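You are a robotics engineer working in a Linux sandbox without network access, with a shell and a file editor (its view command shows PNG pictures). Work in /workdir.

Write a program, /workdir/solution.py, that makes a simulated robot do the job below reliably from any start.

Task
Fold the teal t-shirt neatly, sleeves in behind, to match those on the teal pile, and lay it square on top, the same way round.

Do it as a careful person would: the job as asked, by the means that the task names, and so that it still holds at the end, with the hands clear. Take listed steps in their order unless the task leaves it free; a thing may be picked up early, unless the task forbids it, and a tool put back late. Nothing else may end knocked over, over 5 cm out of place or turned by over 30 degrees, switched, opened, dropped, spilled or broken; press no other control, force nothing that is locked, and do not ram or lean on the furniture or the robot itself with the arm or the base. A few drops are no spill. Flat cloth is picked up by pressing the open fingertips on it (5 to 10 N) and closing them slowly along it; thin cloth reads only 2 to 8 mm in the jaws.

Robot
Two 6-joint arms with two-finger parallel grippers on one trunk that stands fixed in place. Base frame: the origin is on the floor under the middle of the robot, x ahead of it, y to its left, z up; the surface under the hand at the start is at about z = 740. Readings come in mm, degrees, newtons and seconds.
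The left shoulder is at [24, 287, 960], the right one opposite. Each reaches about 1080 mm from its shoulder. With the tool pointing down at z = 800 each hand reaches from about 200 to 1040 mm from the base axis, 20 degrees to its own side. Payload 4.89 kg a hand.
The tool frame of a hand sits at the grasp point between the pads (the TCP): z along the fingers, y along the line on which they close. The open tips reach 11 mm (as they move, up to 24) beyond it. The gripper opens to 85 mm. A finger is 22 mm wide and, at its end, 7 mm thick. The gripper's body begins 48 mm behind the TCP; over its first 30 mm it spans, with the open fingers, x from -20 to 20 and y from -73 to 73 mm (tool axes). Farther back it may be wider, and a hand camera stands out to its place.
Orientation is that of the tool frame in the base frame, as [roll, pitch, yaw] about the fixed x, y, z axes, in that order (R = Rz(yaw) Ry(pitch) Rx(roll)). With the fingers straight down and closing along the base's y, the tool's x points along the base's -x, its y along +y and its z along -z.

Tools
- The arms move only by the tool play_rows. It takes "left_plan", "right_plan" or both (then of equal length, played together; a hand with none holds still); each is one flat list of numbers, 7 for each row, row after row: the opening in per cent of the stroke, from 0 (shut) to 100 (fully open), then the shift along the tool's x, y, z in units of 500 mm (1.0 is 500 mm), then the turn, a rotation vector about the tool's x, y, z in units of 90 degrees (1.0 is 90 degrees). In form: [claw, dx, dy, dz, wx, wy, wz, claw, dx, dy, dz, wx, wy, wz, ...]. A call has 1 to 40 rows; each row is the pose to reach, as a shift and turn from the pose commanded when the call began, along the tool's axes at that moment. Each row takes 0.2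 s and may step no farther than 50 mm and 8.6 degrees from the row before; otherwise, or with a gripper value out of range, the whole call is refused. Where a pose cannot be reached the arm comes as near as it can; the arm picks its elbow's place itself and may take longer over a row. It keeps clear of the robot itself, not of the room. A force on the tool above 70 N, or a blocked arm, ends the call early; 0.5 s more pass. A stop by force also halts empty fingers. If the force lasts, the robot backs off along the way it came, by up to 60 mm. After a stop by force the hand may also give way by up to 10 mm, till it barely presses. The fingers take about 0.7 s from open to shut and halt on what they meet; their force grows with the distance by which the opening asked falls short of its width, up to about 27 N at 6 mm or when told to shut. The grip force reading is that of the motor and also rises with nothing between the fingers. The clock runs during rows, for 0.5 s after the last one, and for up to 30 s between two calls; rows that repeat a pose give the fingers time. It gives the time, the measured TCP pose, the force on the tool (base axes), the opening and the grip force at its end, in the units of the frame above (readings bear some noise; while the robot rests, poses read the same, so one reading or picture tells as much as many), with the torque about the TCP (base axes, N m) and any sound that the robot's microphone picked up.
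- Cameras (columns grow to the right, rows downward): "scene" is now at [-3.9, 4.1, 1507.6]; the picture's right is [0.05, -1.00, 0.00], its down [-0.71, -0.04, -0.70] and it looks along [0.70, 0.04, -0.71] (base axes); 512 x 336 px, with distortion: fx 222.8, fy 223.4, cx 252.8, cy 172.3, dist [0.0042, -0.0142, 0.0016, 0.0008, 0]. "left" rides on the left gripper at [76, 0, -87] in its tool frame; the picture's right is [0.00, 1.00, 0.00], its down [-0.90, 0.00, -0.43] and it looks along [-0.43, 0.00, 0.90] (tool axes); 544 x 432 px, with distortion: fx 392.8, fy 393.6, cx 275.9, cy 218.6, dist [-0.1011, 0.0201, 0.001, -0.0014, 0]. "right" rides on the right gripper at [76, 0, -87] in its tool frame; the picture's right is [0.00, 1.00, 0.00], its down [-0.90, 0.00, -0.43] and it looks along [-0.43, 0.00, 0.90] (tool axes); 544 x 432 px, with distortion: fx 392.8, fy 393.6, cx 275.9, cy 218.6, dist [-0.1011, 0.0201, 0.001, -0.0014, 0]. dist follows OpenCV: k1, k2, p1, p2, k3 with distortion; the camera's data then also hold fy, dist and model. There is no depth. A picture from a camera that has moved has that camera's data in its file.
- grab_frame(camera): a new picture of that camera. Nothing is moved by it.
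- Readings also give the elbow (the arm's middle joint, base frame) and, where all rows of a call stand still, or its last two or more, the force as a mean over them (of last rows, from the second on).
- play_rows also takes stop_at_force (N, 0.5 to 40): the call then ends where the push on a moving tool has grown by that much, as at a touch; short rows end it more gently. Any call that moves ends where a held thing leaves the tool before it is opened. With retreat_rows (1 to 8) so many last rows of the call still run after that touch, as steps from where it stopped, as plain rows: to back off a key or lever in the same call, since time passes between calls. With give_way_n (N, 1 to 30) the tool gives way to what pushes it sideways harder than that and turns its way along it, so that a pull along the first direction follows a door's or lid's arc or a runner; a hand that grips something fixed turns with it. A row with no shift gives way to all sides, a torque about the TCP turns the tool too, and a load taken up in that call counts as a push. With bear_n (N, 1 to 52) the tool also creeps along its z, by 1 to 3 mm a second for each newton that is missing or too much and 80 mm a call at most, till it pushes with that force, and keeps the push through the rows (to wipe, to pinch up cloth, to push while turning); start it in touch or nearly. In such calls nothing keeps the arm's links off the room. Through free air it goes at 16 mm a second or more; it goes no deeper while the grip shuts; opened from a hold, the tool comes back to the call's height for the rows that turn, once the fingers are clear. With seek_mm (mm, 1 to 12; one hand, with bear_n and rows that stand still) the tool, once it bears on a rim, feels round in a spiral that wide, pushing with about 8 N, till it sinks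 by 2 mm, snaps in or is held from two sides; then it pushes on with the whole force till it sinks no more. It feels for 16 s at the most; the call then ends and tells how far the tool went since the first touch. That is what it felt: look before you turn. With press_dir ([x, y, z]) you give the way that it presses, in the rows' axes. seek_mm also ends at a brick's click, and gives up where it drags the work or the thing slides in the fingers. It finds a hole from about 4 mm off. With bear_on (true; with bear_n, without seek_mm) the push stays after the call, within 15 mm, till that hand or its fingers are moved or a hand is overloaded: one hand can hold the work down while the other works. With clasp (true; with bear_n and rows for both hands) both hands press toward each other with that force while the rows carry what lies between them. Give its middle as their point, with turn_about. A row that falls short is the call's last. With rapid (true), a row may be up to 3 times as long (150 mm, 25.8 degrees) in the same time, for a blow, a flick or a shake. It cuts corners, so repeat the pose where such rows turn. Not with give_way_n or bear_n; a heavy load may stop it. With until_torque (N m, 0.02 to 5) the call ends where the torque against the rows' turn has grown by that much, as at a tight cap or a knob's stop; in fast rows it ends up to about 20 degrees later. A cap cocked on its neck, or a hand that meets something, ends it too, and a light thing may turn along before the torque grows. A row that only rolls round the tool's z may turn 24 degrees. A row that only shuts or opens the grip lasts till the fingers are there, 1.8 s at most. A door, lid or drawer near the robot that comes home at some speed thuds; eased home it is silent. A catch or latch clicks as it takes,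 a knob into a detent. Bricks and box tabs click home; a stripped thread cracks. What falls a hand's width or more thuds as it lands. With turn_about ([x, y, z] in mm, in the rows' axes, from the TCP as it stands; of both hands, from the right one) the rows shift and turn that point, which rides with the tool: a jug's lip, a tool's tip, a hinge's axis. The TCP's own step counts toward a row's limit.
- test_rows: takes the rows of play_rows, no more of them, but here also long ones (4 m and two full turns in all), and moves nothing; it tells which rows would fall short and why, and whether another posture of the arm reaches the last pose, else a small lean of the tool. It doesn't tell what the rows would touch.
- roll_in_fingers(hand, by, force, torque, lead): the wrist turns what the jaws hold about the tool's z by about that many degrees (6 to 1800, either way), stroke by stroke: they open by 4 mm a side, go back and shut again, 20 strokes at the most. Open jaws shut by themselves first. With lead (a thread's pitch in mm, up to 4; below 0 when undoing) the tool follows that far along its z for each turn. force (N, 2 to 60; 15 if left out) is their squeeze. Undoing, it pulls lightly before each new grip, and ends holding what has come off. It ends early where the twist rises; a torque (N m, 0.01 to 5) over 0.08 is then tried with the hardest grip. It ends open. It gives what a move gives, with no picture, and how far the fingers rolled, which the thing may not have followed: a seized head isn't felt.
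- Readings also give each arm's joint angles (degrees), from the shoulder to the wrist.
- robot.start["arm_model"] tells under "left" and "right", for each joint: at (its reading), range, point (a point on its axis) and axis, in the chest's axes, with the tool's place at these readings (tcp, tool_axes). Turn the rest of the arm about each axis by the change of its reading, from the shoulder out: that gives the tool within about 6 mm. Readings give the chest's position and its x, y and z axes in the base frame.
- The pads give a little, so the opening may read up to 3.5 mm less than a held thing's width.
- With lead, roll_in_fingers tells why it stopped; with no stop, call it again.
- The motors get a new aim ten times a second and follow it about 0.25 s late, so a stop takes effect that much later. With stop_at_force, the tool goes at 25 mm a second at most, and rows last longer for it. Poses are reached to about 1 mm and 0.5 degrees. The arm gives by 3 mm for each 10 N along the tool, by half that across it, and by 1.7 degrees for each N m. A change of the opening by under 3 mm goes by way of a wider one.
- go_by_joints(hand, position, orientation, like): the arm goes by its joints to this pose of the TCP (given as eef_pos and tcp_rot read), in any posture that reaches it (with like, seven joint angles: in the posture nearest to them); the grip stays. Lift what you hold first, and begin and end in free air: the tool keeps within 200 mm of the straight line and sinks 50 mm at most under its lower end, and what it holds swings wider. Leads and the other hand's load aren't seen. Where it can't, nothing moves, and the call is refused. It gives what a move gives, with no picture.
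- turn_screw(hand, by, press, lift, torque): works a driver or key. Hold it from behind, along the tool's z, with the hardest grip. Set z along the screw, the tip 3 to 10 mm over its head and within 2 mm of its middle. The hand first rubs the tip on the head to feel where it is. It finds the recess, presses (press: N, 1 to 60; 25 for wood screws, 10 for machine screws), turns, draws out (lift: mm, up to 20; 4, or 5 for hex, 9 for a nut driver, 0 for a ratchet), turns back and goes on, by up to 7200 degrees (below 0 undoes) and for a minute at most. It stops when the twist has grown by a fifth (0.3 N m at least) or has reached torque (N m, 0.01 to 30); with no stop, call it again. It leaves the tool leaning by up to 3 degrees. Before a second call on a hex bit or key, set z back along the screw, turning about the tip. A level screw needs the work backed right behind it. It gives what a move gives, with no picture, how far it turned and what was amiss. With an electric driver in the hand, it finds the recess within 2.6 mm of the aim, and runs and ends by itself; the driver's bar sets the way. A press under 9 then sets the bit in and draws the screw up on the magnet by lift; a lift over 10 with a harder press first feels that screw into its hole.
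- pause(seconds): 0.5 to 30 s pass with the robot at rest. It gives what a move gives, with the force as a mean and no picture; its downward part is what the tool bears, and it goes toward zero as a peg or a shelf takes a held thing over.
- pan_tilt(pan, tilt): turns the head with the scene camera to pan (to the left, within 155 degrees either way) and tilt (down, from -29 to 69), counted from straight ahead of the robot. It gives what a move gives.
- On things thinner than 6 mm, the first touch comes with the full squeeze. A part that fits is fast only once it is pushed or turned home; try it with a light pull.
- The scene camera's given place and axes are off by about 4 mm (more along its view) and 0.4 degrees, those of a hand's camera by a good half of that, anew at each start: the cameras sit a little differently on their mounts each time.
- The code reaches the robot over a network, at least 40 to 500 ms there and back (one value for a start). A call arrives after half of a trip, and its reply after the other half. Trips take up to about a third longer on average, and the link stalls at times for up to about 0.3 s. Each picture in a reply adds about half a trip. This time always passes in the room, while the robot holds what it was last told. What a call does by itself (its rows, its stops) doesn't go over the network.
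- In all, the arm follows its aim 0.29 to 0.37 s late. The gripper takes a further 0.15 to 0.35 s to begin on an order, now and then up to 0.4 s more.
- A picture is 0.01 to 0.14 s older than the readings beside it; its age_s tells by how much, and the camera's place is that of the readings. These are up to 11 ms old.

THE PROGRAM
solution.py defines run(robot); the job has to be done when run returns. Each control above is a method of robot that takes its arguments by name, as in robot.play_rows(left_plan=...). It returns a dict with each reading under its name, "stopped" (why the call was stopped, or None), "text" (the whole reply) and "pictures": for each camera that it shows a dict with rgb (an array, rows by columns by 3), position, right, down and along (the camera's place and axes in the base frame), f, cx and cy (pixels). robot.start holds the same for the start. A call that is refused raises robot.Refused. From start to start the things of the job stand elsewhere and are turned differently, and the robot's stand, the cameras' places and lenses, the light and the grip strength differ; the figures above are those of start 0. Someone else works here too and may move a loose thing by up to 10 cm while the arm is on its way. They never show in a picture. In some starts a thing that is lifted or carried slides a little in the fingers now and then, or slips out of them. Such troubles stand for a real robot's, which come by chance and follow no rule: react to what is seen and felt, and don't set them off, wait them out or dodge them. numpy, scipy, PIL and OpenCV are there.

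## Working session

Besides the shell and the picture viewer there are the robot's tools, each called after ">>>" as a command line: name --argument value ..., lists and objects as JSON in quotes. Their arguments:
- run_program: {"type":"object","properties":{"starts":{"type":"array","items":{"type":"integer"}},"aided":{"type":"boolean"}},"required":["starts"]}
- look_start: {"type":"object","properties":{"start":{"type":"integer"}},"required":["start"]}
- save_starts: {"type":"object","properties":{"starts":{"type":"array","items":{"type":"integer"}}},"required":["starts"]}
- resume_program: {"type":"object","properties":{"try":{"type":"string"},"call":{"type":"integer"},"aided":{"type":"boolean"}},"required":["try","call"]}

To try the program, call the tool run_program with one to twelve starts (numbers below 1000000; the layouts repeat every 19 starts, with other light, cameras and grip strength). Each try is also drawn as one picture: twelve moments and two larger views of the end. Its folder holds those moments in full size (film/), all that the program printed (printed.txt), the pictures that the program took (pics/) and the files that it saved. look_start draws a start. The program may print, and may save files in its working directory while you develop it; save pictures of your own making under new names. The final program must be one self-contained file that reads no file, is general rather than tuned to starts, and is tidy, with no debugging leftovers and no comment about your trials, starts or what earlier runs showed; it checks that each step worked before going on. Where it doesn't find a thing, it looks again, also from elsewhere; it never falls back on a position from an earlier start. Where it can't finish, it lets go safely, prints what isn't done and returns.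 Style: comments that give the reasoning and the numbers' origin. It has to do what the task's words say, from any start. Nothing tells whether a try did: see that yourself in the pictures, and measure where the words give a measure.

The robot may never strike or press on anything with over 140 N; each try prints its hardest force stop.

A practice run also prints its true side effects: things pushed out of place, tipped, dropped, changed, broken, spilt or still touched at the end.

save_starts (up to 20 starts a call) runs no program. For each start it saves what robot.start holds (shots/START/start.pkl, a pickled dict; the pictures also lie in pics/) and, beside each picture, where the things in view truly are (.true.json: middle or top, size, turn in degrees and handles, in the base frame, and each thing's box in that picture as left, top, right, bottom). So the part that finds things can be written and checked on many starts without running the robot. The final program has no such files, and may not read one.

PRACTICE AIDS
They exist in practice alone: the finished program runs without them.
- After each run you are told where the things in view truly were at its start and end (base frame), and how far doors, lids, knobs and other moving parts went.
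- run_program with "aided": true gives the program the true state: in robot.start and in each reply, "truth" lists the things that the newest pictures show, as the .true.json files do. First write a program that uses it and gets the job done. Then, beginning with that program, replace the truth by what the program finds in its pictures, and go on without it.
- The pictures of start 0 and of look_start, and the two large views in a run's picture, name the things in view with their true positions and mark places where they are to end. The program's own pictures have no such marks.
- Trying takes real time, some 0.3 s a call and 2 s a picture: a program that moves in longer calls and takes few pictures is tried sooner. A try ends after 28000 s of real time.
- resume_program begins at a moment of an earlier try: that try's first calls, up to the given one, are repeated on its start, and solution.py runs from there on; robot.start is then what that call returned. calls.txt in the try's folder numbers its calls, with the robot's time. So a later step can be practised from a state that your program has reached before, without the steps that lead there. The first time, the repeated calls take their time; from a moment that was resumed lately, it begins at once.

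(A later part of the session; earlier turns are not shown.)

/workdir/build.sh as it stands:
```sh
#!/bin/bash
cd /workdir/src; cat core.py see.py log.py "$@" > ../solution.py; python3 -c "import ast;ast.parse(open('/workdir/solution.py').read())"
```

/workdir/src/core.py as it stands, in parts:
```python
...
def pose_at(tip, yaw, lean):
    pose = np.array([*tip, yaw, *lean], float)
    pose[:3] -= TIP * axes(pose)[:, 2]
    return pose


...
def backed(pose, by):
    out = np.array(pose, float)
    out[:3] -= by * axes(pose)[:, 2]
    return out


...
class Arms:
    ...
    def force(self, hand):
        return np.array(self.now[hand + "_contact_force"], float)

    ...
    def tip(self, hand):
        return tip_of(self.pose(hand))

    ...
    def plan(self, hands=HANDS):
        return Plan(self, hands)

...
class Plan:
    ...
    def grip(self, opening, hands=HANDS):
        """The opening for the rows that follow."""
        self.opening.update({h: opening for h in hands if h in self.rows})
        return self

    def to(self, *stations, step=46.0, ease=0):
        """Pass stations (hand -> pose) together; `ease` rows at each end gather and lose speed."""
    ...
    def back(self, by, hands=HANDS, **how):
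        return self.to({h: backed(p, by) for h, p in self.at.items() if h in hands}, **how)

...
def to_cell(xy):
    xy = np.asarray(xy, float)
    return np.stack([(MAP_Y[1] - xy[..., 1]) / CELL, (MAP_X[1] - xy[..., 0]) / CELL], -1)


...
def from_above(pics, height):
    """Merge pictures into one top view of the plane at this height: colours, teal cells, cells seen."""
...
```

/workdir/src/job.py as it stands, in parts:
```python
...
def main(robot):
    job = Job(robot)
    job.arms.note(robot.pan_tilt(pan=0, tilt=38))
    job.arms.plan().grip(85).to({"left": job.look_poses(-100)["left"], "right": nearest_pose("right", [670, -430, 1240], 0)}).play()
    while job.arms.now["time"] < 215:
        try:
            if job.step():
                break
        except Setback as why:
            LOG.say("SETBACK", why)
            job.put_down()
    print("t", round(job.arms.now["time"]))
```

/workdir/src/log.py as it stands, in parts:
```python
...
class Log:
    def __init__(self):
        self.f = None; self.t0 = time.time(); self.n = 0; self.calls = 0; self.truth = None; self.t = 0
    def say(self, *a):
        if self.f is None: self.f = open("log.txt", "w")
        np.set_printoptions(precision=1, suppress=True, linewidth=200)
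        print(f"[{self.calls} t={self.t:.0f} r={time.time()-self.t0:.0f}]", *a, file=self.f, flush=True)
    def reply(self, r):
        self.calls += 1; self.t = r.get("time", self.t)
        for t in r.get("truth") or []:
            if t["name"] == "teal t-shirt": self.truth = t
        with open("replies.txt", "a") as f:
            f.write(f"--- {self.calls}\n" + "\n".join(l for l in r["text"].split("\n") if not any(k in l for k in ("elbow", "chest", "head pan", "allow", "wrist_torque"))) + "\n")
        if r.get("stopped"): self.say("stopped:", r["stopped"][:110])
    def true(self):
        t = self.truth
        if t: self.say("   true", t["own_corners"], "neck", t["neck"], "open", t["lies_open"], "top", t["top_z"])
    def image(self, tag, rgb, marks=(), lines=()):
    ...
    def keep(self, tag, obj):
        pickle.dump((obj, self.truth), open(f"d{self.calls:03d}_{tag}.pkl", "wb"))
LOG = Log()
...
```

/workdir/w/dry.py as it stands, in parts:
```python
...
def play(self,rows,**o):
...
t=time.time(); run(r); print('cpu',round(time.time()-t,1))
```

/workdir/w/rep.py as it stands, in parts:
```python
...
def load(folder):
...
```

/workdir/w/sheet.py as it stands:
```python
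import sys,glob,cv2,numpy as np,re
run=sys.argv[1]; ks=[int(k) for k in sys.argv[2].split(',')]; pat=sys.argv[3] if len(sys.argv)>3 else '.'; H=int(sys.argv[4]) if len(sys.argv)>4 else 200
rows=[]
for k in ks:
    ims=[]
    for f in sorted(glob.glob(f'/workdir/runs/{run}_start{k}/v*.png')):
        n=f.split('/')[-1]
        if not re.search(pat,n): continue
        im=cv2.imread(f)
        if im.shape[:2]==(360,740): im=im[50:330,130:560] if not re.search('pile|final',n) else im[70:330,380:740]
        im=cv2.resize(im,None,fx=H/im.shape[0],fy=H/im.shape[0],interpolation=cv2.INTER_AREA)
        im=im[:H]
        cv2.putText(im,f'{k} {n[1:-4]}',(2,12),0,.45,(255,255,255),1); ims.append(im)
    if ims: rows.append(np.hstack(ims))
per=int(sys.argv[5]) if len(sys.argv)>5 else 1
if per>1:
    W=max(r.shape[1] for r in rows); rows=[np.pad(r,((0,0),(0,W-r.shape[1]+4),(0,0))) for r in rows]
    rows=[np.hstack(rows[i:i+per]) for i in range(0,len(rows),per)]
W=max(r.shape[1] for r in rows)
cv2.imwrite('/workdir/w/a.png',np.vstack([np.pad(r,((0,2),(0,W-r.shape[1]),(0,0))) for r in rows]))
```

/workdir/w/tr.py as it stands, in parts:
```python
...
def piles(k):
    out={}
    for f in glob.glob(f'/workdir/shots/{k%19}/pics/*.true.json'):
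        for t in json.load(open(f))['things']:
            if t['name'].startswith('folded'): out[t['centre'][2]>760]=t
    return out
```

```bash
cd /workdir; python3 - <<'E'
s=open('src/log.py').read()
s=s.replace('''            if t["name"] == "teal t-shirt": self.truth = t
''','''            if t["name"] == "teal t-shirt": self.truth = t
            else:
                key = t["centre"][2] > 760; val = (t["centre"], t["yaw"])
                if self.piles.get(key) != val: self.piles[key] = val; self.say("   true pile", val)
''').replace("self.truth = None;","self.truth = None; self.piles = {};")
s=s.replace('''"top", t["top_z"])''','''"top", t["top_z"], "box", t["corners"])''')
s=s.replace('''        pickle.dump((obj, self.truth)''','''        pickle.dump((obj, self.truth)''')
open('src/log.py','w').write(s)
s=open('src/job.py').read()
s=s.replace('''    job.arms.plan().grip(85).to({"left": job''','''    if job.k == 21:
        a = job.arms; p = pose_at([600, -584, 752], 0, [0, 0])
        a.plan(["right"]).grip(20).to({"right": backed(p, 120)}).back(-120, step=20).play()
        a.plan(["right"]).to({"right": p + [60, 0, 0, 0, 0, 0]}).play(stop_at_force=18)
        LOG.say("PROBE", a.tip("right"), a.force("right"))
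        a.plan(["right"]).to({"right": p}).back(150).play()
    job.arms.plan().grip(85).to({"left": job''')
open('src/job.py','w').write(s)
E
./build.sh job.py; python3 w/dry.py 3
```

```text
t 166
cpu 1.3
```

>>> run_program --starts '[12,13,14,15,16,17,18,19,20,21,22,23]' --aided true

```text
start 12: the program ran to its end; ended at 245 s after 79 calls; force stops 0; side effects: none; picture: runs/007_start12/film.png
truly, at the start (base frame, mm): teal t-shirt middle [859.0, -134.0, 761.0], its own corners (two of the hem, then the upper outer ends) [[750.0, -283.0, 742.0], [793.0, -325.0, 742.0], [945.0, -130.0, 786.0], [808.0, -189.0, 767.0]], the middle of its top edge [838.0, 39.0, 767.0], 24% lying open; folded teal t-shirt middle [868.0, -576.0, 769.0], turned -91.0 degrees; folded teal t-shirt middle [885.0, -585.0, 749.0], turned -93.0 degrees
truly, at the end (base frame, mm): teal t-shirt middle [688.0, 277.0, 750.0], its own corners (two of the hem, then the upper outer ends) [[625.0, -169.0, 753.0], [869.0, 148.0, 742.0], [622.0, 633.0, 753.0], [880.0, 287.0, 751.0]], the middle of its top edge [654.0, 503.0, 742.0], 39% lying open
t 245

start 13: the program ran to its end; ended at 226 s after 67 calls; force stops 0; side effects: none; picture: runs/007_start13/film.png
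truly, at the start (base frame, mm): teal t-shirt middle [859.0, -30.0, 761.0], its own corners (two of the hem, then the upper outer ends) [[743.0, -174.0, 742.0], [784.0, -218.0, 742.0], [945.0, -30.0, 786.0], [805.0, -83.0, 767.0]], the middle of its top edge [846.0, 143.0, 767.0], 24% lying open
truly, at the end (base frame, mm): teal t-shirt middle [682.0, 220.0, 751.0], its own corners (two of the hem, then the upper outer ends) [[636.0, -234.0, 746.0], [880.0, 95.0, 742.0], [591.0, 551.0, 744.0], [871.0, 257.0, 750.0]], the middle of its top edge [660.0, 440.0, 751.0], 39% lying open
t 226

start 14: the program ran to its end; ended at 225 s after 73 calls; force stops 0; side effects: shop tee is still touched; picture: runs/007_start14/film.png
truly, at the start (base frame, mm): teal t-shirt middle [802.0, -149.0, 761.0], its own corners (two of the hem, then the upper outer ends) [[719.0, -314.0, 742.0], [768.0, -348.0, 742.0], [886.0, -131.0, 786.0], [760.0, -212.0, 767.0]], the middle of its top edge [752.0, 18.0, 767.0], 24% lying open; folded teal t-shirt middle [831.0, -580.0, 769.0], turned -85.0 degrees; folded teal t-shirt middle [848.0, -582.0, 749.0], turned -88.0 degrees
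truly, at the end (base frame, mm): teal t-shirt middle [722.0, -517.0, 778.0], its own corners (two of the hem, then the upper outer ends) [[747.0, -302.0, 742.0], [724.0, -618.0, 783.0], [886.0, -681.0, 808.0], [724.0, -369.0, 745.0]], the middle of its top edge [950.0, -540.0, 783.0], 38% lying open; folded teal t-shirt middle [831.0, -580.0, 769.0], turned -85.0 degrees; folded teal t-shirt middle [848.0, -582.0, 749.0], turned -88.0 degrees
EXC <run_path>.Setback: a move was stopped: stopped in row 3 (right hand): the arm w

start 15: the program ran to its end; ended at 269 s after 76 calls; force stops 0; side effects: shop tee is still touched; picture: runs/007_start15/film.png
truly, at the start (base frame, mm): teal t-shirt middle [806.0, -31.0, 761.0], its own corners (two of the hem, then the upper outer ends) [[724.0, -196.0, 742.0], [774.0, -230.0, 742.0], [890.0, -12.0, 786.0], [765.0, -94.0, 767.0]], the middle of its top edge [755.0, 135.0, 767.0], 24% lying open
truly, at the end (base frame, mm): teal t-shirt middle [842.0, -339.0, 786.0], its own corners (two of the hem, then the upper outer ends) [[925.0, -95.0, 742.0], [903.0, -388.0, 785.0], [936.0, -505.0, 788.0], [913.0, -163.0, 750.0]], the middle of its top edge [1034.0, -406.0, 781.0], 37% lying open; folded teal t-shirt middle [865.0, -490.0, 769.0], turned -92.0 degrees; folded teal t-shirt middle [881.0, -483.0, 749.0], turned -96.0 degrees
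EXC <run_path>.Setback: a move was stopped: stopped in row 5 (right hand): the arm w

start 16: the program ran to its end; ended at 251 s after 72 calls; force stops 0; side effects: shop tee is still touched; picture: runs/007_start16/film.png
truly, at the start (base frame, mm): teal t-shirt middle [767.0, -61.0, 761.0], its own corners (two of the hem, then the upper outer ends) [[673.0, -219.0, 742.0], [720.0, -257.0, 742.0], [852.0, -48.0, 786.0], [721.0, -121.0, 767.0]], the middle of its top edge [729.0, 109.0, 767.0], 24% lying open; folded teal t-shirt middle [795.0, -537.0, 769.0], turned -90.0 degrees; folded teal t-shirt middle [813.0, -545.0, 749.0], turned -92.0 degrees
truly, at the end (base frame, mm): teal t-shirt middle [762.0, -398.0, 788.0], its own corners (two of the hem, then the upper outer ends) [[831.0, -185.0, 750.0], [773.0, -357.0, 752.0], [840.0, -547.0, 780.0], [773.0, -148.0, 744.0]], the middle of its top edge [878.0, -408.0, 793.0], 29% lying open; folded teal t-shirt middle [793.0, -534.0, 769.0], turned -91.0 degrees; folded teal t-shirt middle [813.0, -545.0, 749.0], turned -92.0 degrees
EXC <run_path>.Setback: a move was stopped: stopped in row 4 (right hand): the arm w

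start 17: the program ran to its end; ended at 236 s after 76 calls; force stops 0; side effects: none; picture: runs/007_start17/film.png
truly, at the start (base frame, mm): teal t-shirt middle [869.0, -128.0, 761.0], its own corners (two of the hem, then the upper outer ends) [[741.0, -260.0, 742.0], [778.0, -308.0, 742.0], [954.0, -135.0, 786.0], [810.0, -175.0, 767.0]], the middle of its top edge [871.0, 47.0, 767.0], 24% lying open; folded teal t-shirt middle [799.0, -585.0, 769.0], turned -88.0 degrees; folded teal t-shirt middle [817.0, -590.0, 749.0], turned -91.0 degrees
truly, at the end (base frame, mm): teal t-shirt middle [744.0, 84.0, 751.0], its own corners (two of the hem, then the upper outer ends) [[849.0, 170.0, 749.0], [653.0, 436.0, 745.0], [1023.0, 190.0, 748.0], [710.0, -123.0, 741.0]], the middle of its top edge [838.0, -45.0, 747.0], 48% lying open
t 236

start 18: the program ran to its end; ended at 230 s after 67 calls; force stops 0; side effects: none; picture: runs/007_start18/film.png
truly, at the start (base frame, mm): teal t-shirt middle [863.0, -32.0, 761.0], its own corners (two of the hem, then the upper outer ends) [[751.0, -179.0, 742.0], [794.0, -222.0, 742.0], [949.0, -29.0, 786.0], [811.0, -86.0, 767.0]], the middle of its top edge [845.0, 141.0, 767.0], 24% lying open; folded teal t-shirt middle [831.0, -481.0, 769.0], turned -88.0 degrees; folded teal t-shirt middle [849.0, -487.0, 749.0], turned -91.0 degrees
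truly, at the end (base frame, mm): teal t-shirt middle [708.0, 266.0, 749.0], its own corners (two of the hem, then the upper outer ends) [[638.0, -174.0, 742.0], [928.0, 107.0, 742.0], [679.0, 606.0, 741.0], [933.0, 239.0, 748.0]], the middle of its top edge [658.0, 493.0, 759.0], 46% lying open
t 230

start 19: the program ran to its end; ended at 224 s after 70 calls; force stops 0; side effects: none; picture: runs/007_start19/film.png
truly, at the start (base frame, mm): teal t-shirt middle [858.0, -53.0, 761.0], its own corners (two of the hem, then the upper outer ends) [[750.0, -203.0, 742.0], [793.0, -244.0, 742.0], [943.0, -48.0, 786.0], [806.0, -109.0, 767.0]], the middle of its top edge [834.0, 120.0, 767.0], 24% lying open; folded teal t-shirt middle [861.0, -474.0, 769.0], turned -93.0 degrees; folded teal t-shirt middle [878.0, -487.0, 749.0], turned -96.0 degrees
truly, at the end (base frame, mm): teal t-shirt middle [697.0, 264.0, 751.0], its own corners (two of the hem, then the upper outer ends) [[644.0, -185.0, 745.0], [902.0, 157.0, 742.0], [608.0, 619.0, 757.0], [893.0, 266.0, 750.0]], the middle of its top edge [675.0, 465.0, 746.0], 38% lying open
t 224

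start 20: the program ran to its end; ended at 224 s after 68 calls; force stops 0; side effects: none; picture: runs/007_start20/film.png
truly, at the start (base frame, mm): teal t-shirt middle [810.0, -39.0, 761.0], its own corners (two of the hem, then the upper outer ends) [[691.0, -181.0, 742.0], [732.0, -225.0, 742.0], [895.0, -40.0, 786.0], [755.0, -91.0, 767.0]], the middle of its top edge [799.0, 135.0, 767.0], 24% lying open; folded teal t-shirt middle [862.0, -488.0, 769.0], turned -88.0 degrees; folded teal t-shirt middle [880.0, -494.0, 749.0], turned -91.0 degrees
truly, at the end (base frame, mm): teal t-shirt middle [688.0, 270.0, 751.0], its own corners (two of the hem, then the upper outer ends) [[633.0, -175.0, 749.0], [911.0, 153.0, 744.0], [629.0, 629.0, 752.0], [899.0, 240.0, 748.0]], the middle of its top edge [633.0, 499.0, 770.0], 38% lying open
t 223

start 21: the program ran to its end; ended at 243 s after 72 calls; force stops 0; side effects: none; picture: runs/007_start21/film.png
truly, at the start (base frame, mm): teal t-shirt middle [799.0, -152.0, 761.0], its own corners (two of the hem, then the upper outer ends) [[705.0, -310.0, 742.0], [752.0, -348.0, 742.0], [884.0, -139.0, 786.0], [753.0, -212.0, 767.0]], the middle of its top edge [761.0, 18.0, 767.0], 24% lying open; folded teal t-shirt middle [815.0, -584.0, 769.0], turned -91.0 degrees; folded teal t-shirt middle [832.0, -593.0, 749.0], turned -93.0 degrees
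truly, at the end (base frame, mm): teal t-shirt middle [720.0, 265.0, 747.0], its own corners (two of the hem, then the upper outer ends) [[642.0, -161.0, 752.0], [943.0, 67.0, 742.0], [789.0, 567.0, 741.0], [928.0, 227.0, 746.0]], the middle of its top edge [702.0, 533.0, 751.0], 55% lying open
t 242

start 22: the program ran to its end; ended at 236 s after 76 calls; force stops 0; side effects: none; picture: runs/007_start22/film.png
truly, at the start (base frame, mm): teal t-shirt middle [801.0, -94.0, 761.0], its own corners (two of the hem, then the upper outer ends) [[637.0, -180.0, 742.0], [658.0, -237.0, 742.0], [879.0, -128.0, 786.0], [730.0, -121.0, 767.0]], the middle of its top edge [857.0, 71.0, 767.0], 24% lying open; folded teal t-shirt middle [798.0, -526.0, 769.0], turned -89.0 degrees; folded teal t-shirt middle [816.0, -533.0, 749.0], turned -92.0 degrees
truly, at the end (base frame, mm): teal t-shirt middle [694.0, 271.0, 750.0], its own corners (two of the hem, then the upper outer ends) [[657.0, -165.0, 742.0], [882.0, 131.0, 742.0], [635.0, 624.0, 741.0], [897.0, 265.0, 750.0]], the middle of its top edge [652.0, 472.0, 744.0], 39% lying open
t 236

start 23: the program ran to its end; ended at 256 s after 78 calls; force stops 0; side effects: none; picture: runs/007_start23/film.png
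truly, at the start (base frame, mm): teal t-shirt middle [797.0, -16.0, 761.0], its own corners (two of the hem, then the upper outer ends) [[712.0, -180.0, 742.0], [761.0, -215.0, 742.0], [881.0, 1.0, 786.0], [755.0, -79.0, 767.0]], the middle of its top edge [749.0, 151.0, 767.0], 24% lying open; folded teal t-shirt middle [891.0, -483.0, 769.0], turned -87.0 degrees
truly, at the end (base frame, mm): teal t-shirt middle [687.0, 271.0, 751.0], its own corners (two of the hem, then the upper outer ends) [[642.0, -173.0, 749.0], [882.0, 148.0, 742.0], [620.0, 631.0, 749.0], [876.0, 263.0, 744.0]], the middle of its top edge [655.0, 497.0, 741.0], 38% lying open
t 256
```

```bash
cd /workdir; python3 w/sheet.py 007 14,15,16 '.' 150; grep -v -e 'true \[' -e 'pinch {' runs/007_start15/log.txt | cut -c1-260 | sed 's/np.float64//g; s/array//g'; grep -e PROBE -e 'true pile' runs/007_start21/log.txt
```

```text
[5 t=4 r=8] pile (([ 860.7, -472. ]), -2.6)
[5 t=4 r=8] shape None
[6 t=11 r=33]    true pile ([864.0, -470.0, 769.0], -93.0)
[6 t=11 r=33]    true pile ([881.0, -482.0, 749.0], -95.0)
[7 t=21 r=291]   shut [(([743.5, 199.7, 746.9]), 7.4, 10.1), (([ 881. , -234.1,  749.1]), 7.5, 6.7)]
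[8 t=23 r=354]   again [('left', 5.9, 25.0), ('right', 5.0, 41.1)]
[10 t=32 r=519] stopped: stopped in row 2 (left hand): the force on the tool changed by as much as was asked; the commanded pose now li
[10 t=32 r=519]   taut 544 [(([ 0.6, -1.7, -0.4]), 5.0, 40.8), (([-0.1,  3.2, -0.5]), 5.0, 40.3)]
[11 t=32 r=526]   hang 332.0 580.0 0.0
[12 t=38 r=632]   let go [(([628.2, 465.1, 779.6]), 5.0, 40.6), (([629.2, -69.4, 773.7]), 4.8, 41.0)]
[16 t=43 r=694] shape None
[18 t=56 r=811]   shut [(([594.5, 489.8, 748.1]), 2.5, 41.2), (([863. , -27.3, 746.5]), 3.8, 32.0)]
[20 t=66 r=968] stopped: stopped in row 3 (left hand): the force on the tool changed by as much as was asked; the commanded pose now li
[20 t=66 r=968]   taut 761 [(([-0.5, -2.5, -0.2]), 2.5, 40.8), (([-0.7,  3.5, -1. ]), 3.8, 32.9)]
[21 t=66 r=977]   hang 388.0 640.0 0.0
[22 t=73 r=1065]   let go [(([631.6, 582. , 774.1]), 2.5, 40.4), (([ 630. , -174.8,  775.5]), 3.8, 32.7)]
[26 t=78 r=1102] shape None
[28 t=91 r=1177]   shut [(([959.6,  47.6, 748.5]), 2.6, 35.1), (([ 622.4, -143.6,  746.4]), 3.9, 31.5)]
[30 t=98 r=1306] stopped: stopped in row 2 (left hand): the force on the tool changed by as much as was asked; the commanded pose now li
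[30 t=98 r=1306]   taut 440 [(([ 0.5, -2.7, -0.4]), 2.6, 34.3), (([-0.1,  2.8, -0.7]), 3.5, 30.2)]
[31 t=98 r=1313]   hang 644.0 420.0 0.3
[37 t=120 r=1601]   shut [(([861.7, 197.1, 752.1]), 2.9, 32.9)]
[39 t=129 r=1724] stopped: stopped in row 2 (left hand): the force on the tool changed by as much as was asked; the commanded pose now li
[39 t=129 r=1724]   taut 582 [(([ 0. , -3.1, -1. ]), 2.6, 34.8), (([ 0. ,  3.5, -0.9]), 2.4, 32.6)]
[40 t=129 r=1729]   hang 620.0 600.0 0.0
[41 t=136 r=1816]   let go [(([608.5, 429.5, 772.6]), 2.6, 33.9), (([ 604.3, -150.7,  772.8]), 2.4, 31.6)]
[45 t=141 r=1861] shape {'frame': (([803.3,  29.2]), 271), 'top': (233.73), 'hem': (409.0), 'left': (216.73), 'right': (-218.69), 'width': (435.42), 'rough': 5.1, 'taper': (0.05)}
[47 t=162 r=2092]   shut [(([654.6, 413. , 747. ]), 7.0, 3.7), (([ 661.5, -178.6,  746.3]), 3.1, 36.9)]
[48 t=165 r=2155]   again [('left', 3.4, 13.5)]
[49 t=166 r=2196]   again [('left', 3.5, 41.0)]
[51 t=173 r=2282]   taut 651 [(([-1.2, -2.5, -0.7]), 3.5, 41.1), (([-0.4,  3.7,  0.2]), 3.1, 37.2)]
[52 t=173 r=2290]   hang 492.0 628.0 0.0
[53 t=180 r=2382]   let go [(([657.6, 458.5, 762.9]), 3.5, 40.6), (([ 657.4, -185.5,  762.7]), 3.1, 37.0)]
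[57 t=186 r=2415] shape {'frame': (([784.5,  45.9]), 273), 'top': (250.23), 'hem': (424.0), 'left': (142.15), 'right': (-145.89), 'width': (288.04), 'rough': 3.28, 'taper': (0.1)}
[59 t=206 r=2700]   shut [(([906.9, 163.1, 747.2]), 8.9, 4.5), (([644.8, 159.1, 747.3]), 7.7, 5.3)]
[60 t=209 r=2762]   again [('left', 3.3, 41.2), ('right', 4.2, 40.7)]
[60 t=209 r=2762] goal [ 860.6 -141.7] [ -0.2 330.3]
[62 t=217 r=2936] stopped: stopped in row 1 (right hand): the force on the tool changed by as much as was asked; the commanded pose now l
[62 t=217 r=2936]   taut 294 [(([ 0.6, -1.8, -0.9]), 3.2, 40.6), (([ 0.1,  3.1, -1.3]), 3.7, 40.6)]
[63 t=217 r=2949]   hang 364.0 340.0 0.0
[64 t=225 r=3119]   let go [(([687.3,  12.8, 770.8]), 3.2, 40.4), (([ 675.7, -277.9,  769.5]), 3.7, 40.5)]
[68 t=230 r=3179] packet -221.14024282614724 145.4713209463136 166.85643167720326 521.9350016846244
[69 t=237 r=3199]    true pile ([864.0, -469.0, 767.0], -93.0)
[70 t=249 r=3440]    true pile ([863.0, -470.0, 769.0], -93.0)
[70 t=249 r=3440]    true pile ([881.0, -483.0, 749.0], -96.0)
[70 t=249 r=3440]   shut [(([ 685.9, -281.5,  752.4]), 3.6, 11.7), (([ 895.9, -301.2,  751.9]), 3.6, 40.2)]
[71 t=251 r=3471]   again [('left', 2.4, 41.2)]
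[72 t=255 r=3510]    true pile ([865.0, -490.0, 769.0], -92.0)
[72 t=255 r=3510] both to 0.4200000000000001
[72 t=255 r=3510]   let go [(([ 692.2, -427.2,  803.9]), 2.4, 40.5)]
[74 t=263 r=3585] stopped: stopped in row 9 (right hand): the arm was blocked (forearm on something outside); the commanded pose is now t
[74 t=263 r=3585] SETBACK a move was stopped: stopped in row 9 (right hand): the arm was blocked (forearm on something outside); the commanded pose is now the measure
[76 t=269 r=3636] stopped: stopped in row 5 (right hand): the arm was blocked; the commanded pose is now the measured one
[76 t=269 r=3636] Traceback (most recent call last):
  File "solution.py", line 998, in main
    if job.step():
       ~~~~~~~~^^
  File "solution.py", line 979, in step
    self.slide_side(self.survey(height=TABLE + 18))
    ~~~~~~~~~~~~~~~^^^^^^^^^^^^^^^^^^^^^^^^^^^^^^^^
  File "solution.py", line 946, in slide_side
    arms.plan(["right"]).to(station(["right"], 0.8, PILE_TOP + 35), station(["right"], 1, PILE_TOP + 22), step=20, ease=2).play()
    ~~~~~~~~~~~~~~~~~~~~~~~~~~~~~~~~~~~~~~~~~~~~~~~~~~~~~~~~~~~~~~~~~~~~~~~~~~~~~~~~~~~~~~~~~~~~~~~~~~~~~~~~~~~~~~~~~~~~~~~~~~~^^
  File "solution.py", line 307, in play
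    raise Setback("a move was stopped: " + reply["stopped"][:120])
<run_path>.Setback: a move was stopped: stopped in row 9 (right hand): the arm was blocked (forearm on something outside); the commanded pose is now the measure

During handling of the above exception, another exception occurred:

Traceback (most recent call last):
  File "solution.py", line 600, in run
    try: main(robot)
         ~~~~^^^^^^^
  File "solution.py", line 1002, in main
    job.put_down()
    ~~~~~~~~~~~~^^
  File "solution.py", line 965, in put_down
    arms.plan([hand]).to(*({hand: nearest_pose(hand, p, yaw)} for p in way), ease=2).play()
    ~~~~~~~~~~~~~~~~~~~~~~~~~~~~~~~~~~~~~~~~~~~~~~~~~~~~~~~~~~~~~~~~~~~~~~~~~~~~~~~~~~~~~^^
  File "solution.py", line 307, in play
    raise Setback("a move was stopped: " + reply["stopped"][:120])
<run_path>.Setback: a move was stopped: stopped in row 5 (right hand): the arm was blocked; the commanded pose is now the measured one

[76 t=269 r=3636] end
[1 t=1 r=1]    true pile ([815.0, -584.0, 769.0], -91.0)
[1 t=1 r=1]    true pile ([832.0, -593.0, 749.0], -93.0)
[3 t=7 r=7]    true pile ([845.0, -593.0, 749.0], -93.0)
[3 t=7 r=7]    true pile ([836.0, -583.0, 769.0], -91.0)
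[3 t=7 r=7] PROBE [ 633.7 -582.9  752.6] [-0.6  1.1 -0.1]
```

View /workdir/w/a.png

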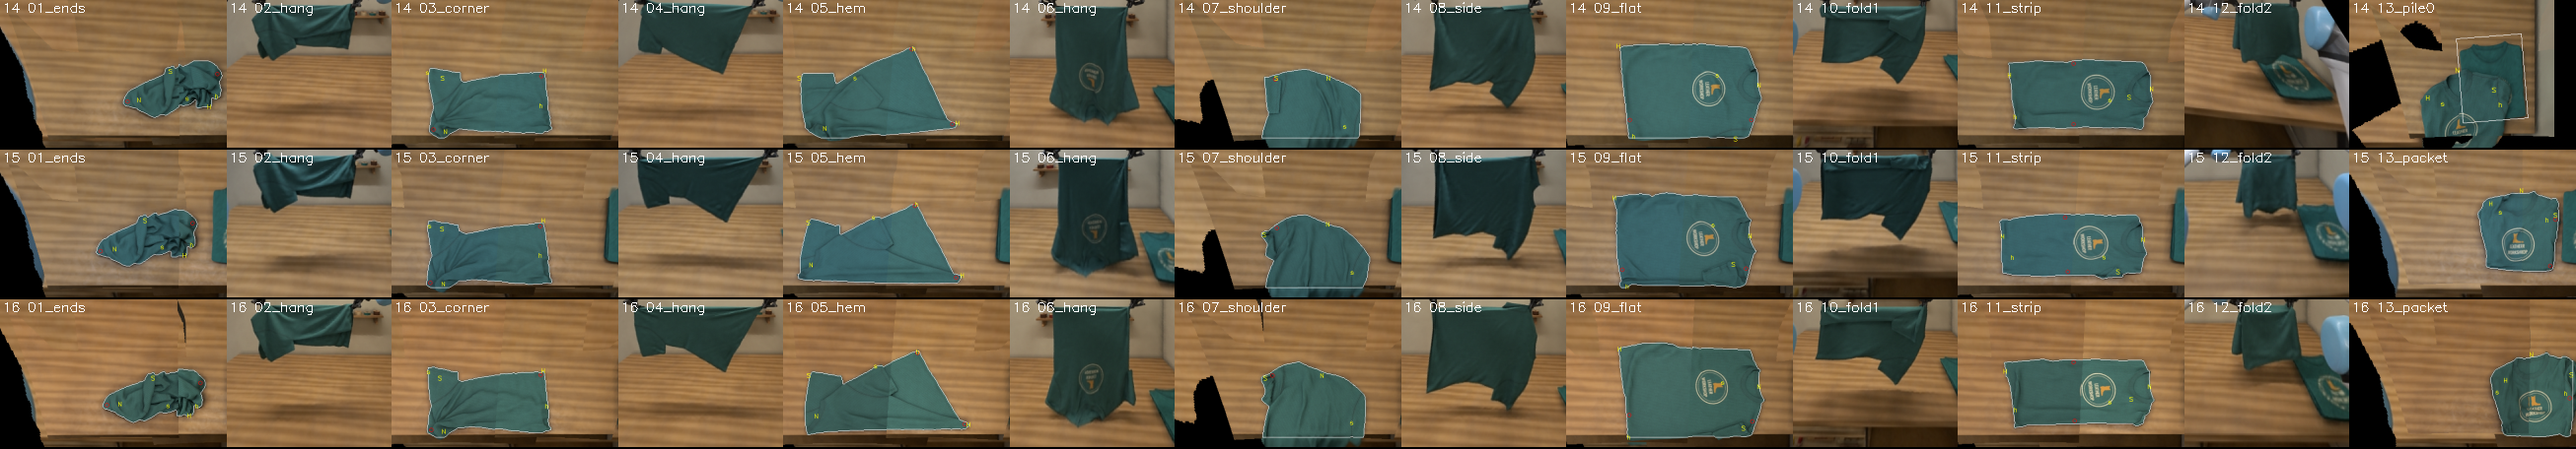

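View /workdir/runs/007_start15/film.png

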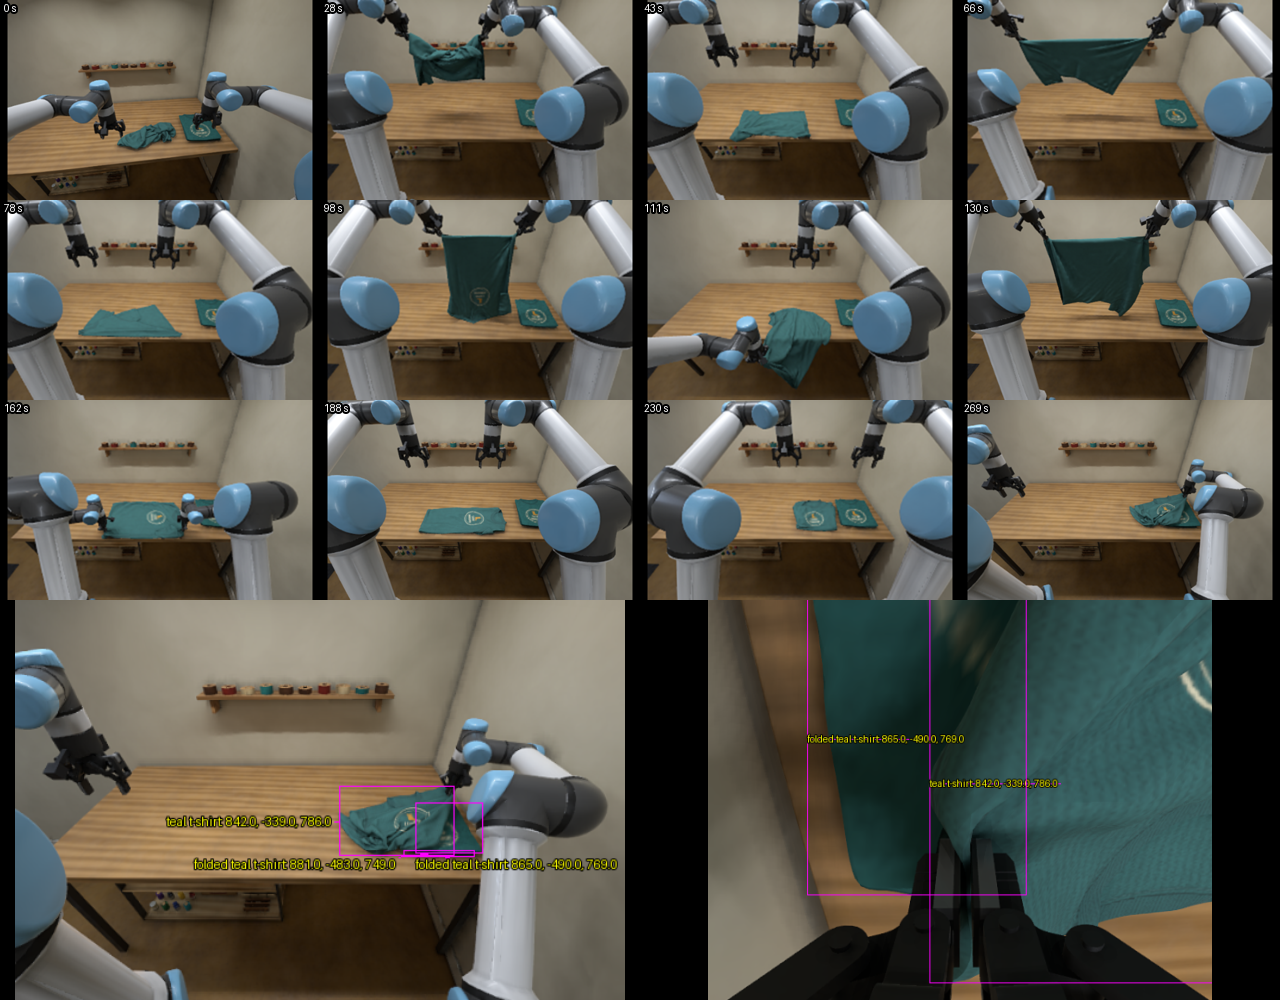

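```bash
cd /workdir; python3 w/sheet.py 007 12,13,17,18,19,20,21,22,23 'ends|corner|hem|flat|strip|shoulder' 150; for k in 12 13 17 18 19 20 21 22 23; do echo $k $(grep -e taut -e SETB runs/007_start$k/log.txt | sed 's/.*taut \([0-9]*\).*/\1/' | cut -c1-80); done; grep -h blocked runs/007_start1[46]/log.txt | cut -c1-150 | head -8
```

```text
12 531 788 780 774 774 786 812
13 542 769 796 784 811 803
17 530 649 [22 t=59 r=1093] SETBACK a move was stopped: stopped in row 19 (left hand): the 751 653 472 331 628
18 541 777 795 808 794 803
19 530 771 787 788 819 817
20 530 777 798 807 799 809
21 530 779 636 787 785 770
22 537 778 787 795 815 807 821
23 535 785 774 827 819 810 820
[72 t=224 r=3295] stopped: stopped in row 13 (right hand): the arm was blocked (forearm on something outside); the commanded pose is now 
[72 t=224 r=3295] SETBACK a move was stopped: stopped in row 13 (right hand): the arm was blocked (forearm on something outside); the commanded pose i
[73 t=225 r=3317] stopped: stopped in row 3 (right hand): the arm was blocked; the commanded pose is now the measured one
<run_path>.Setback: a move was stopped: stopped in row 13 (right hand): the arm was blocked (forearm on something outside); the commanded pose is now 
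<run_path>.Setback: a move was stopped: stopped in row 3 (right hand): the arm was blocked; the commanded pose is now the measured one
[70 t=246 r=3356] stopped: stopped in row 14 (right hand): the arm was blocked (forearm on something outside); the commanded pose is now 
[70 t=246 r=3356] SETBACK a move was stopped: stopped in row 14 (right hand): the arm was blocked (forearm on something outside); the commanded pose i
[72 t=251 r=3433] stopped: stopped in row 4 (right hand): the arm was blocked; the commanded pose is now the measured one
```

View /workdir/w/a.png

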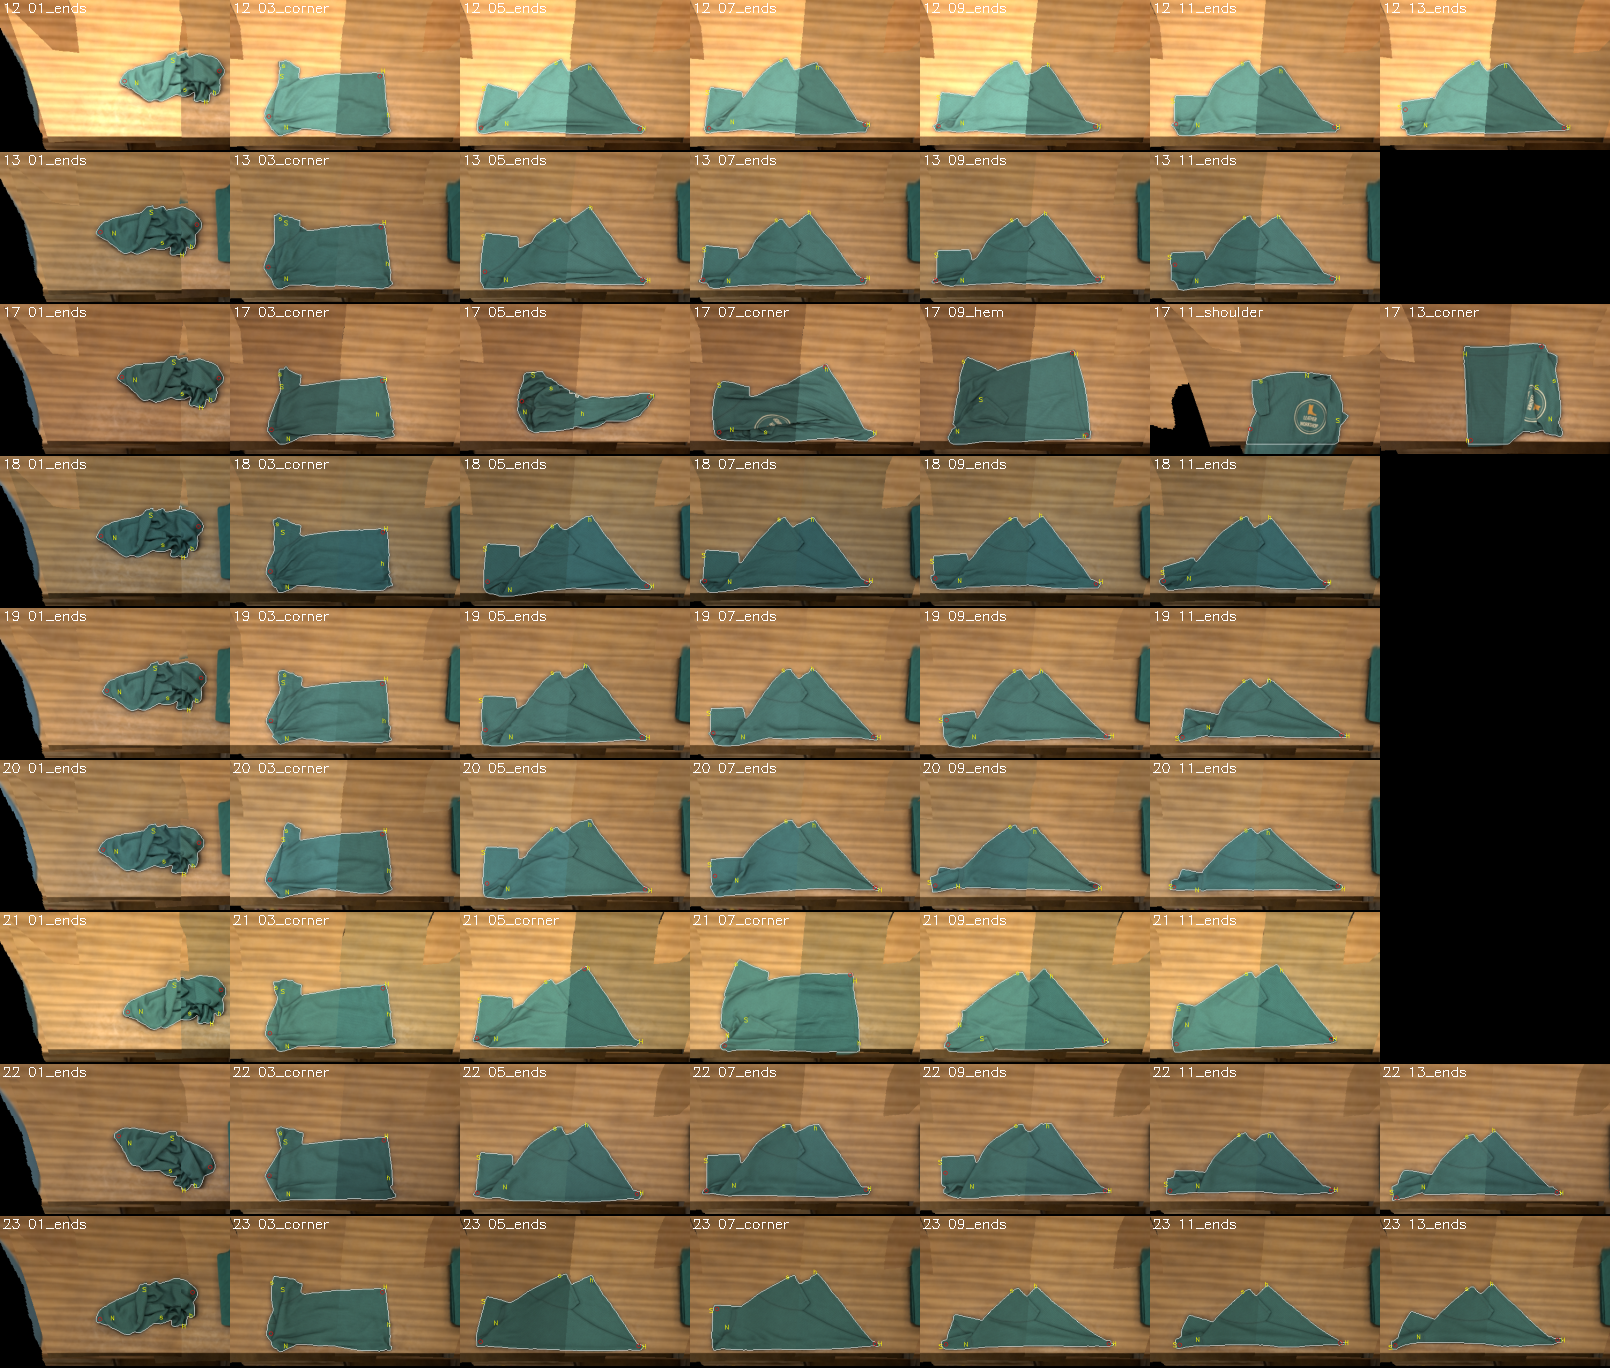

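```bash
cd /workdir; ls runs/007_start15/*.pkl | tr '\n' ' '; python3 - <<'E'
import pickle,numpy as np,cv2,glob
exec(open('src/core.py').read())
rows=[]
for k in (14,15,16):
    F=sorted(glob.glob(f'runs/007_start{k}/d*.pkl')); ims=[]
    i=[n for n,f in enumerate(F) if 'fold1' in f][0]
    for f in F[i-1:]:
        o,tr=pickle.load(open(f,'rb'))
        if 'fold' in f: im=o[0]['rgb'][0:260,130:430]; im=cv2.resize(im,None,fx=1.3,fy=1.3)[:330]
        else:
            v,_,_=from_above(o,750); c=to_cell([800,100] if f in F[i-1:i+2] else [800,-300]).astype(int)
            im=cv2.resize(v[c[1]-110:c[1]+110,c[0]-160:c[0]+160],None,fx=1.5,fy=1.5,interpolation=cv2.INTER_CUBIC)
        ims.append(im)
    rows.append(np.hstack(ims))
W=max(r.shape[1] for r in rows)
im=np.vstack([np.pad(r,((0,0),(0,W-r.shape[1]),(0,0))) for r in rows])
cv2.imwrite('w/a.png',(255*(im[:,:,::-1]/255.)**.75).astype('u1'))
E
for k in 14 15 16; do grep -e shape -e shut -e again -e taut -e 'true \[' runs/007_start$k/log.txt | tail -15 | sed 's/np.float64//g; s/array//g; s/box.*//' | cut -c1-190 | grep -v again; echo; done
```

```text
runs/007_start15/d005_look.pkl runs/007_start15/d011_hang.pkl runs/007_start15/d016_look.pkl runs/007_start15/d021_hang.pkl runs/007_start15/d026_look.pkl runs/007_start15/d031_hang.pkl runs/007_start15/d035_shoulder.pkl runs/007_start15/d040_side.pkl runs/007_start15/d045_look.pkl runs/007_start15/d052_fold1.pkl runs/007_start15/d057_look.pkl runs/007_start15/d063_fold2.pkl runs/007_start15/d068_look.pkl [43 t=134 r=1979]    true [[762.0, 397.0, 910.0], [816.0, 373.0, 1351.0], [820.0, -185.0, 1360.0], [814.0, -68.0, 771.0]] neck [836.0, -215.0, 1107.0] open 0.1 top 1369.0 
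[48 t=145 r=2166]    true [[1007.0, 430.0, 742.0], [579.0, 356.0, 734.0], [567.0, -125.0, 622.0], [868.0, -41.0, 741.0]] neck [821.0, -236.0, 745.0] open 0.8 top 778.0 
[48 t=145 r=2166] shape {'frame': (([804.2,   1.4]), 270), 'top': (236.45), 'hem': (405.0), 'left': (213.59), 'right': (-232.92), 'width': (446.51), 'rough': 2.33, 'taper': (0.0)}
[50 t=154 r=2244]   shut [(([655.8, 377.3, 746.4]), 3.5, 32.7), (([ 661.3, -197.4,  746.2]), 3.6, 29.0)]
[52 t=160 r=2312]   taut 589 [(([-0.4, -3.7, -1.9]), 3.5, 32.9), (([-0.4,  4. , -0.5]), 3.6, 28.8)]
[53 t=160 r=2315]    true [[707.0, 428.0, 960.0], [685.0, 409.0, 1231.0], [648.0, -134.0, 1120.0], [717.0, -59.0, 811.0]] neck [731.0, -215.0, 1155.0] open 0.19 top 1306.0 
[58 t=171 r=2425]    true [[868.0, 432.0, 742.0], [672.0, 404.0, 752.0], [764.0, -135.0, 741.0], [751.0, -45.0, 741.0]] neck [804.0, -240.0, 745.0] open 0.6 top 782.0 
[58 t=171 r=2425] shape {'frame': (([789.4,  14.4]), 270), 'top': (251.97), 'hem': (407.0), 'left': (146.39), 'right': (-171.44), 'width': (317.84), 'rough': 3.98, 'taper': (-0.0)}
[60 t=185 r=2613]   shut [(([926.1, 128.4, 748. ]), 7.8, 3.0), (([636.7, 126.4, 748. ]), 7.0, 7.0)]
[63 t=198 r=2828]   taut 329 [(([-0.2, -2.7, -0.8]), 4.2, 32.9), (([-0.4,  2.4, -0.8]), 3.9, 32.6)]
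[64 t=198 r=2831]    true [[732.0, -313.0, 878.0], [737.0, -597.0, 916.0], [767.0, -578.0, 898.0], [749.0, -361.0, 946.0]] neck [768.0, -428.0, 819.0] open 0.1 top 1202.0 
[69 t=212 r=3087]    true [[744.0, -293.0, 749.0], [714.0, -614.0, 792.0], [779.0, -585.0, 791.0], [719.0, -360.0, 747.0]] neck [866.0, -424.0, 765.0] open 0.37 top 820.0 
[71 t=221 r=3236]   shut [(([ 800. , -571. ,  785.8]), 3.8, 32.9)]
    self.fold_hem(mask, shape)

[45 t=141 r=1861] shape {'frame': (([803.3,  29.2]), 271), 'top': (233.73), 'hem': (409.0), 'left': (216.73), 'right': (-218.69), 'width': (435.42), 'rough': 5.1, 'taper': (0.05)}
[47 t=162 r=2092]   shut [(([654.6, 413. , 747. ]), 7.0, 3.7), (([ 661.5, -178.6,  746.3]), 3.1, 36.9)]
[51 t=173 r=2282]   taut 651 [(([-1.2, -2.5, -0.7]), 3.5, 41.1), (([-0.4,  3.7,  0.2]), 3.1, 37.2)]
[52 t=173 r=2290]    true [[692.0, 470.0, 932.0], [690.0, 426.0, 1210.0], [710.0, -98.0, 1292.0], [706.0, -19.0, 797.0]] neck [705.0, -189.0, 1131.0] open 0.11 top 1296.0 
[57 t=186 r=2415]    true [[815.0, 465.0, 742.0], [713.0, 416.0, 743.0], [646.0, -84.0, 773.0], [717.0, -19.0, 741.0]] neck [800.0, -202.0, 742.0] open 0.55 top 779.0 
[57 t=186 r=2415] shape {'frame': (([784.5,  45.9]), 273), 'top': (250.23), 'hem': (424.0), 'left': (142.15), 'right': (-145.89), 'width': (288.04), 'rough': 3.28, 'taper': (0.1)}
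[59 t=206 r=2700]   shut [(([906.9, 163.1, 747.2]), 8.9, 4.5), (([644.8, 159.1, 747.3]), 7.7, 5.3)]
[62 t=217 r=2936]   taut 294 [(([ 0.6, -1.8, -0.9]), 3.2, 40.6), (([ 0.1,  3.1, -1.3]), 3.7, 40.6)]
[63 t=217 r=2949]    true [[888.0, 7.0, 818.0], [895.0, -256.0, 873.0], [915.0, -296.0, 865.0], [933.0, -50.0, 879.0]] neck [954.0, -135.0, 778.0] open 0.11 top 1159.0 
[68 t=230 r=3179]    true [[968.0, 6.0, 742.0], [892.0, -261.0, 752.0], [913.0, -300.0, 742.0], [930.0, -41.0, 757.0]] neck [1031.0, -138.0, 748.0] open 0.36 top 790.0 
[70 t=249 r=3440]   shut [(([ 685.9, -281.5,  752.4]), 3.6, 11.7), (([ 895.9, -301.2,  751.9]), 3.6, 40.2)]

[38 t=127 r=1757]   shut [(([877.8, 217.6, 753.3]), 5.9, 16.7)]
[40 t=136 r=1870]   taut 578 [(([ 0.7, -3.5, -0.5]), 2.3, 25.1), (([ 1. ,  2.4, -1.1]), 4.8, 25.5)]
[41 t=136 r=1877]    true [[746.0, 404.0, 903.0], [822.0, 392.0, 1350.0], [842.0, -180.0, 1351.0], [786.0, -64.0, 775.0]] neck [833.0, -221.0, 1115.0] open 0.11 top 1389.0 
[46 t=148 r=2028]    true [[989.0, 425.0, 742.0], [571.0, 379.0, 718.0], [614.0, -164.0, 769.0], [832.0, -65.0, 741.0]] neck [811.0, -235.0, 742.0] open 0.78 top 772.0 
[46 t=148 r=2028] shape {'frame': (([810.7, -12.5]), 267), 'top': (235.31), 'hem': (423.0), 'left': (198.01), 'right': (-244.87), 'width': (442.87), 'rough': 9.9, 'taper': (-0.1)}
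[48 t=160 r=2154]   shut [(([677. , 370.8, 746.3]), 3.5, 26.0), (([ 644.9, -207.1,  746.3]), 3.2, 25.8)]
[50 t=166 r=2251]   taut 600 [(([ 0.3, -3. , -0.4]), 3.5, 25.8), (([-0.3,  3.3, -1.2]), 3.2, 25.6)]
[51 t=166 r=2257]    true [[702.0, 453.0, 975.0], [668.0, 399.0, 1194.0], [623.0, -138.0, 1137.0], [721.0, -52.0, 805.0]] neck [734.0, -221.0, 1145.0] open 0.19 top 1306.0 
[56 t=179 r=2380]    true [[884.0, 452.0, 742.0], [702.0, 402.0, 753.0], [752.0, -145.0, 741.0], [739.0, -47.0, 741.0]] neck [811.0, -232.0, 742.0] open 0.58 top 781.0 
[56 t=179 r=2380] shape {'frame': (([796.3,  10.5]), 271), 'top': (249.7), 'hem': (416.0), 'left': (146.86), 'right': (-161.2), 'width': (308.06), 'rough': 3.95, 'taper': (0.0)}
[58 t=191 r=2495]   shut [(([926.4, 117.2, 749.1]), 4.5, 25.7), (([649.4, 124.5, 747.9]), 6.8, 14.8)]
[60 t=199 r=2642]   taut 286 [(([-0.6, -3.6, -0.4]), 3.3, 25.6), (([-0.7,  4.1, -0.3]), 6.3, 14.5)]
[61 t=199 r=2648]    true [[834.0, -78.0, 821.0], [817.0, -332.0, 889.0], [878.0, -362.0, 871.0], [820.0, -41.0, 880.0]] neck [889.0, -221.0, 793.0] open 0.15 top 1158.0 
[66 t=211 r=2819]    true [[841.0, -63.0, 755.0], [779.0, -348.0, 746.0], [867.0, -376.0, 741.0], [786.0, -27.0, 741.0]] neck [964.0, -186.0, 742.0] open 0.41 top 799.0 
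[68 t=240 r=3243]   shut [(([ 757.8, -366.9,  750.4]), 5.0, 26.3)]
```

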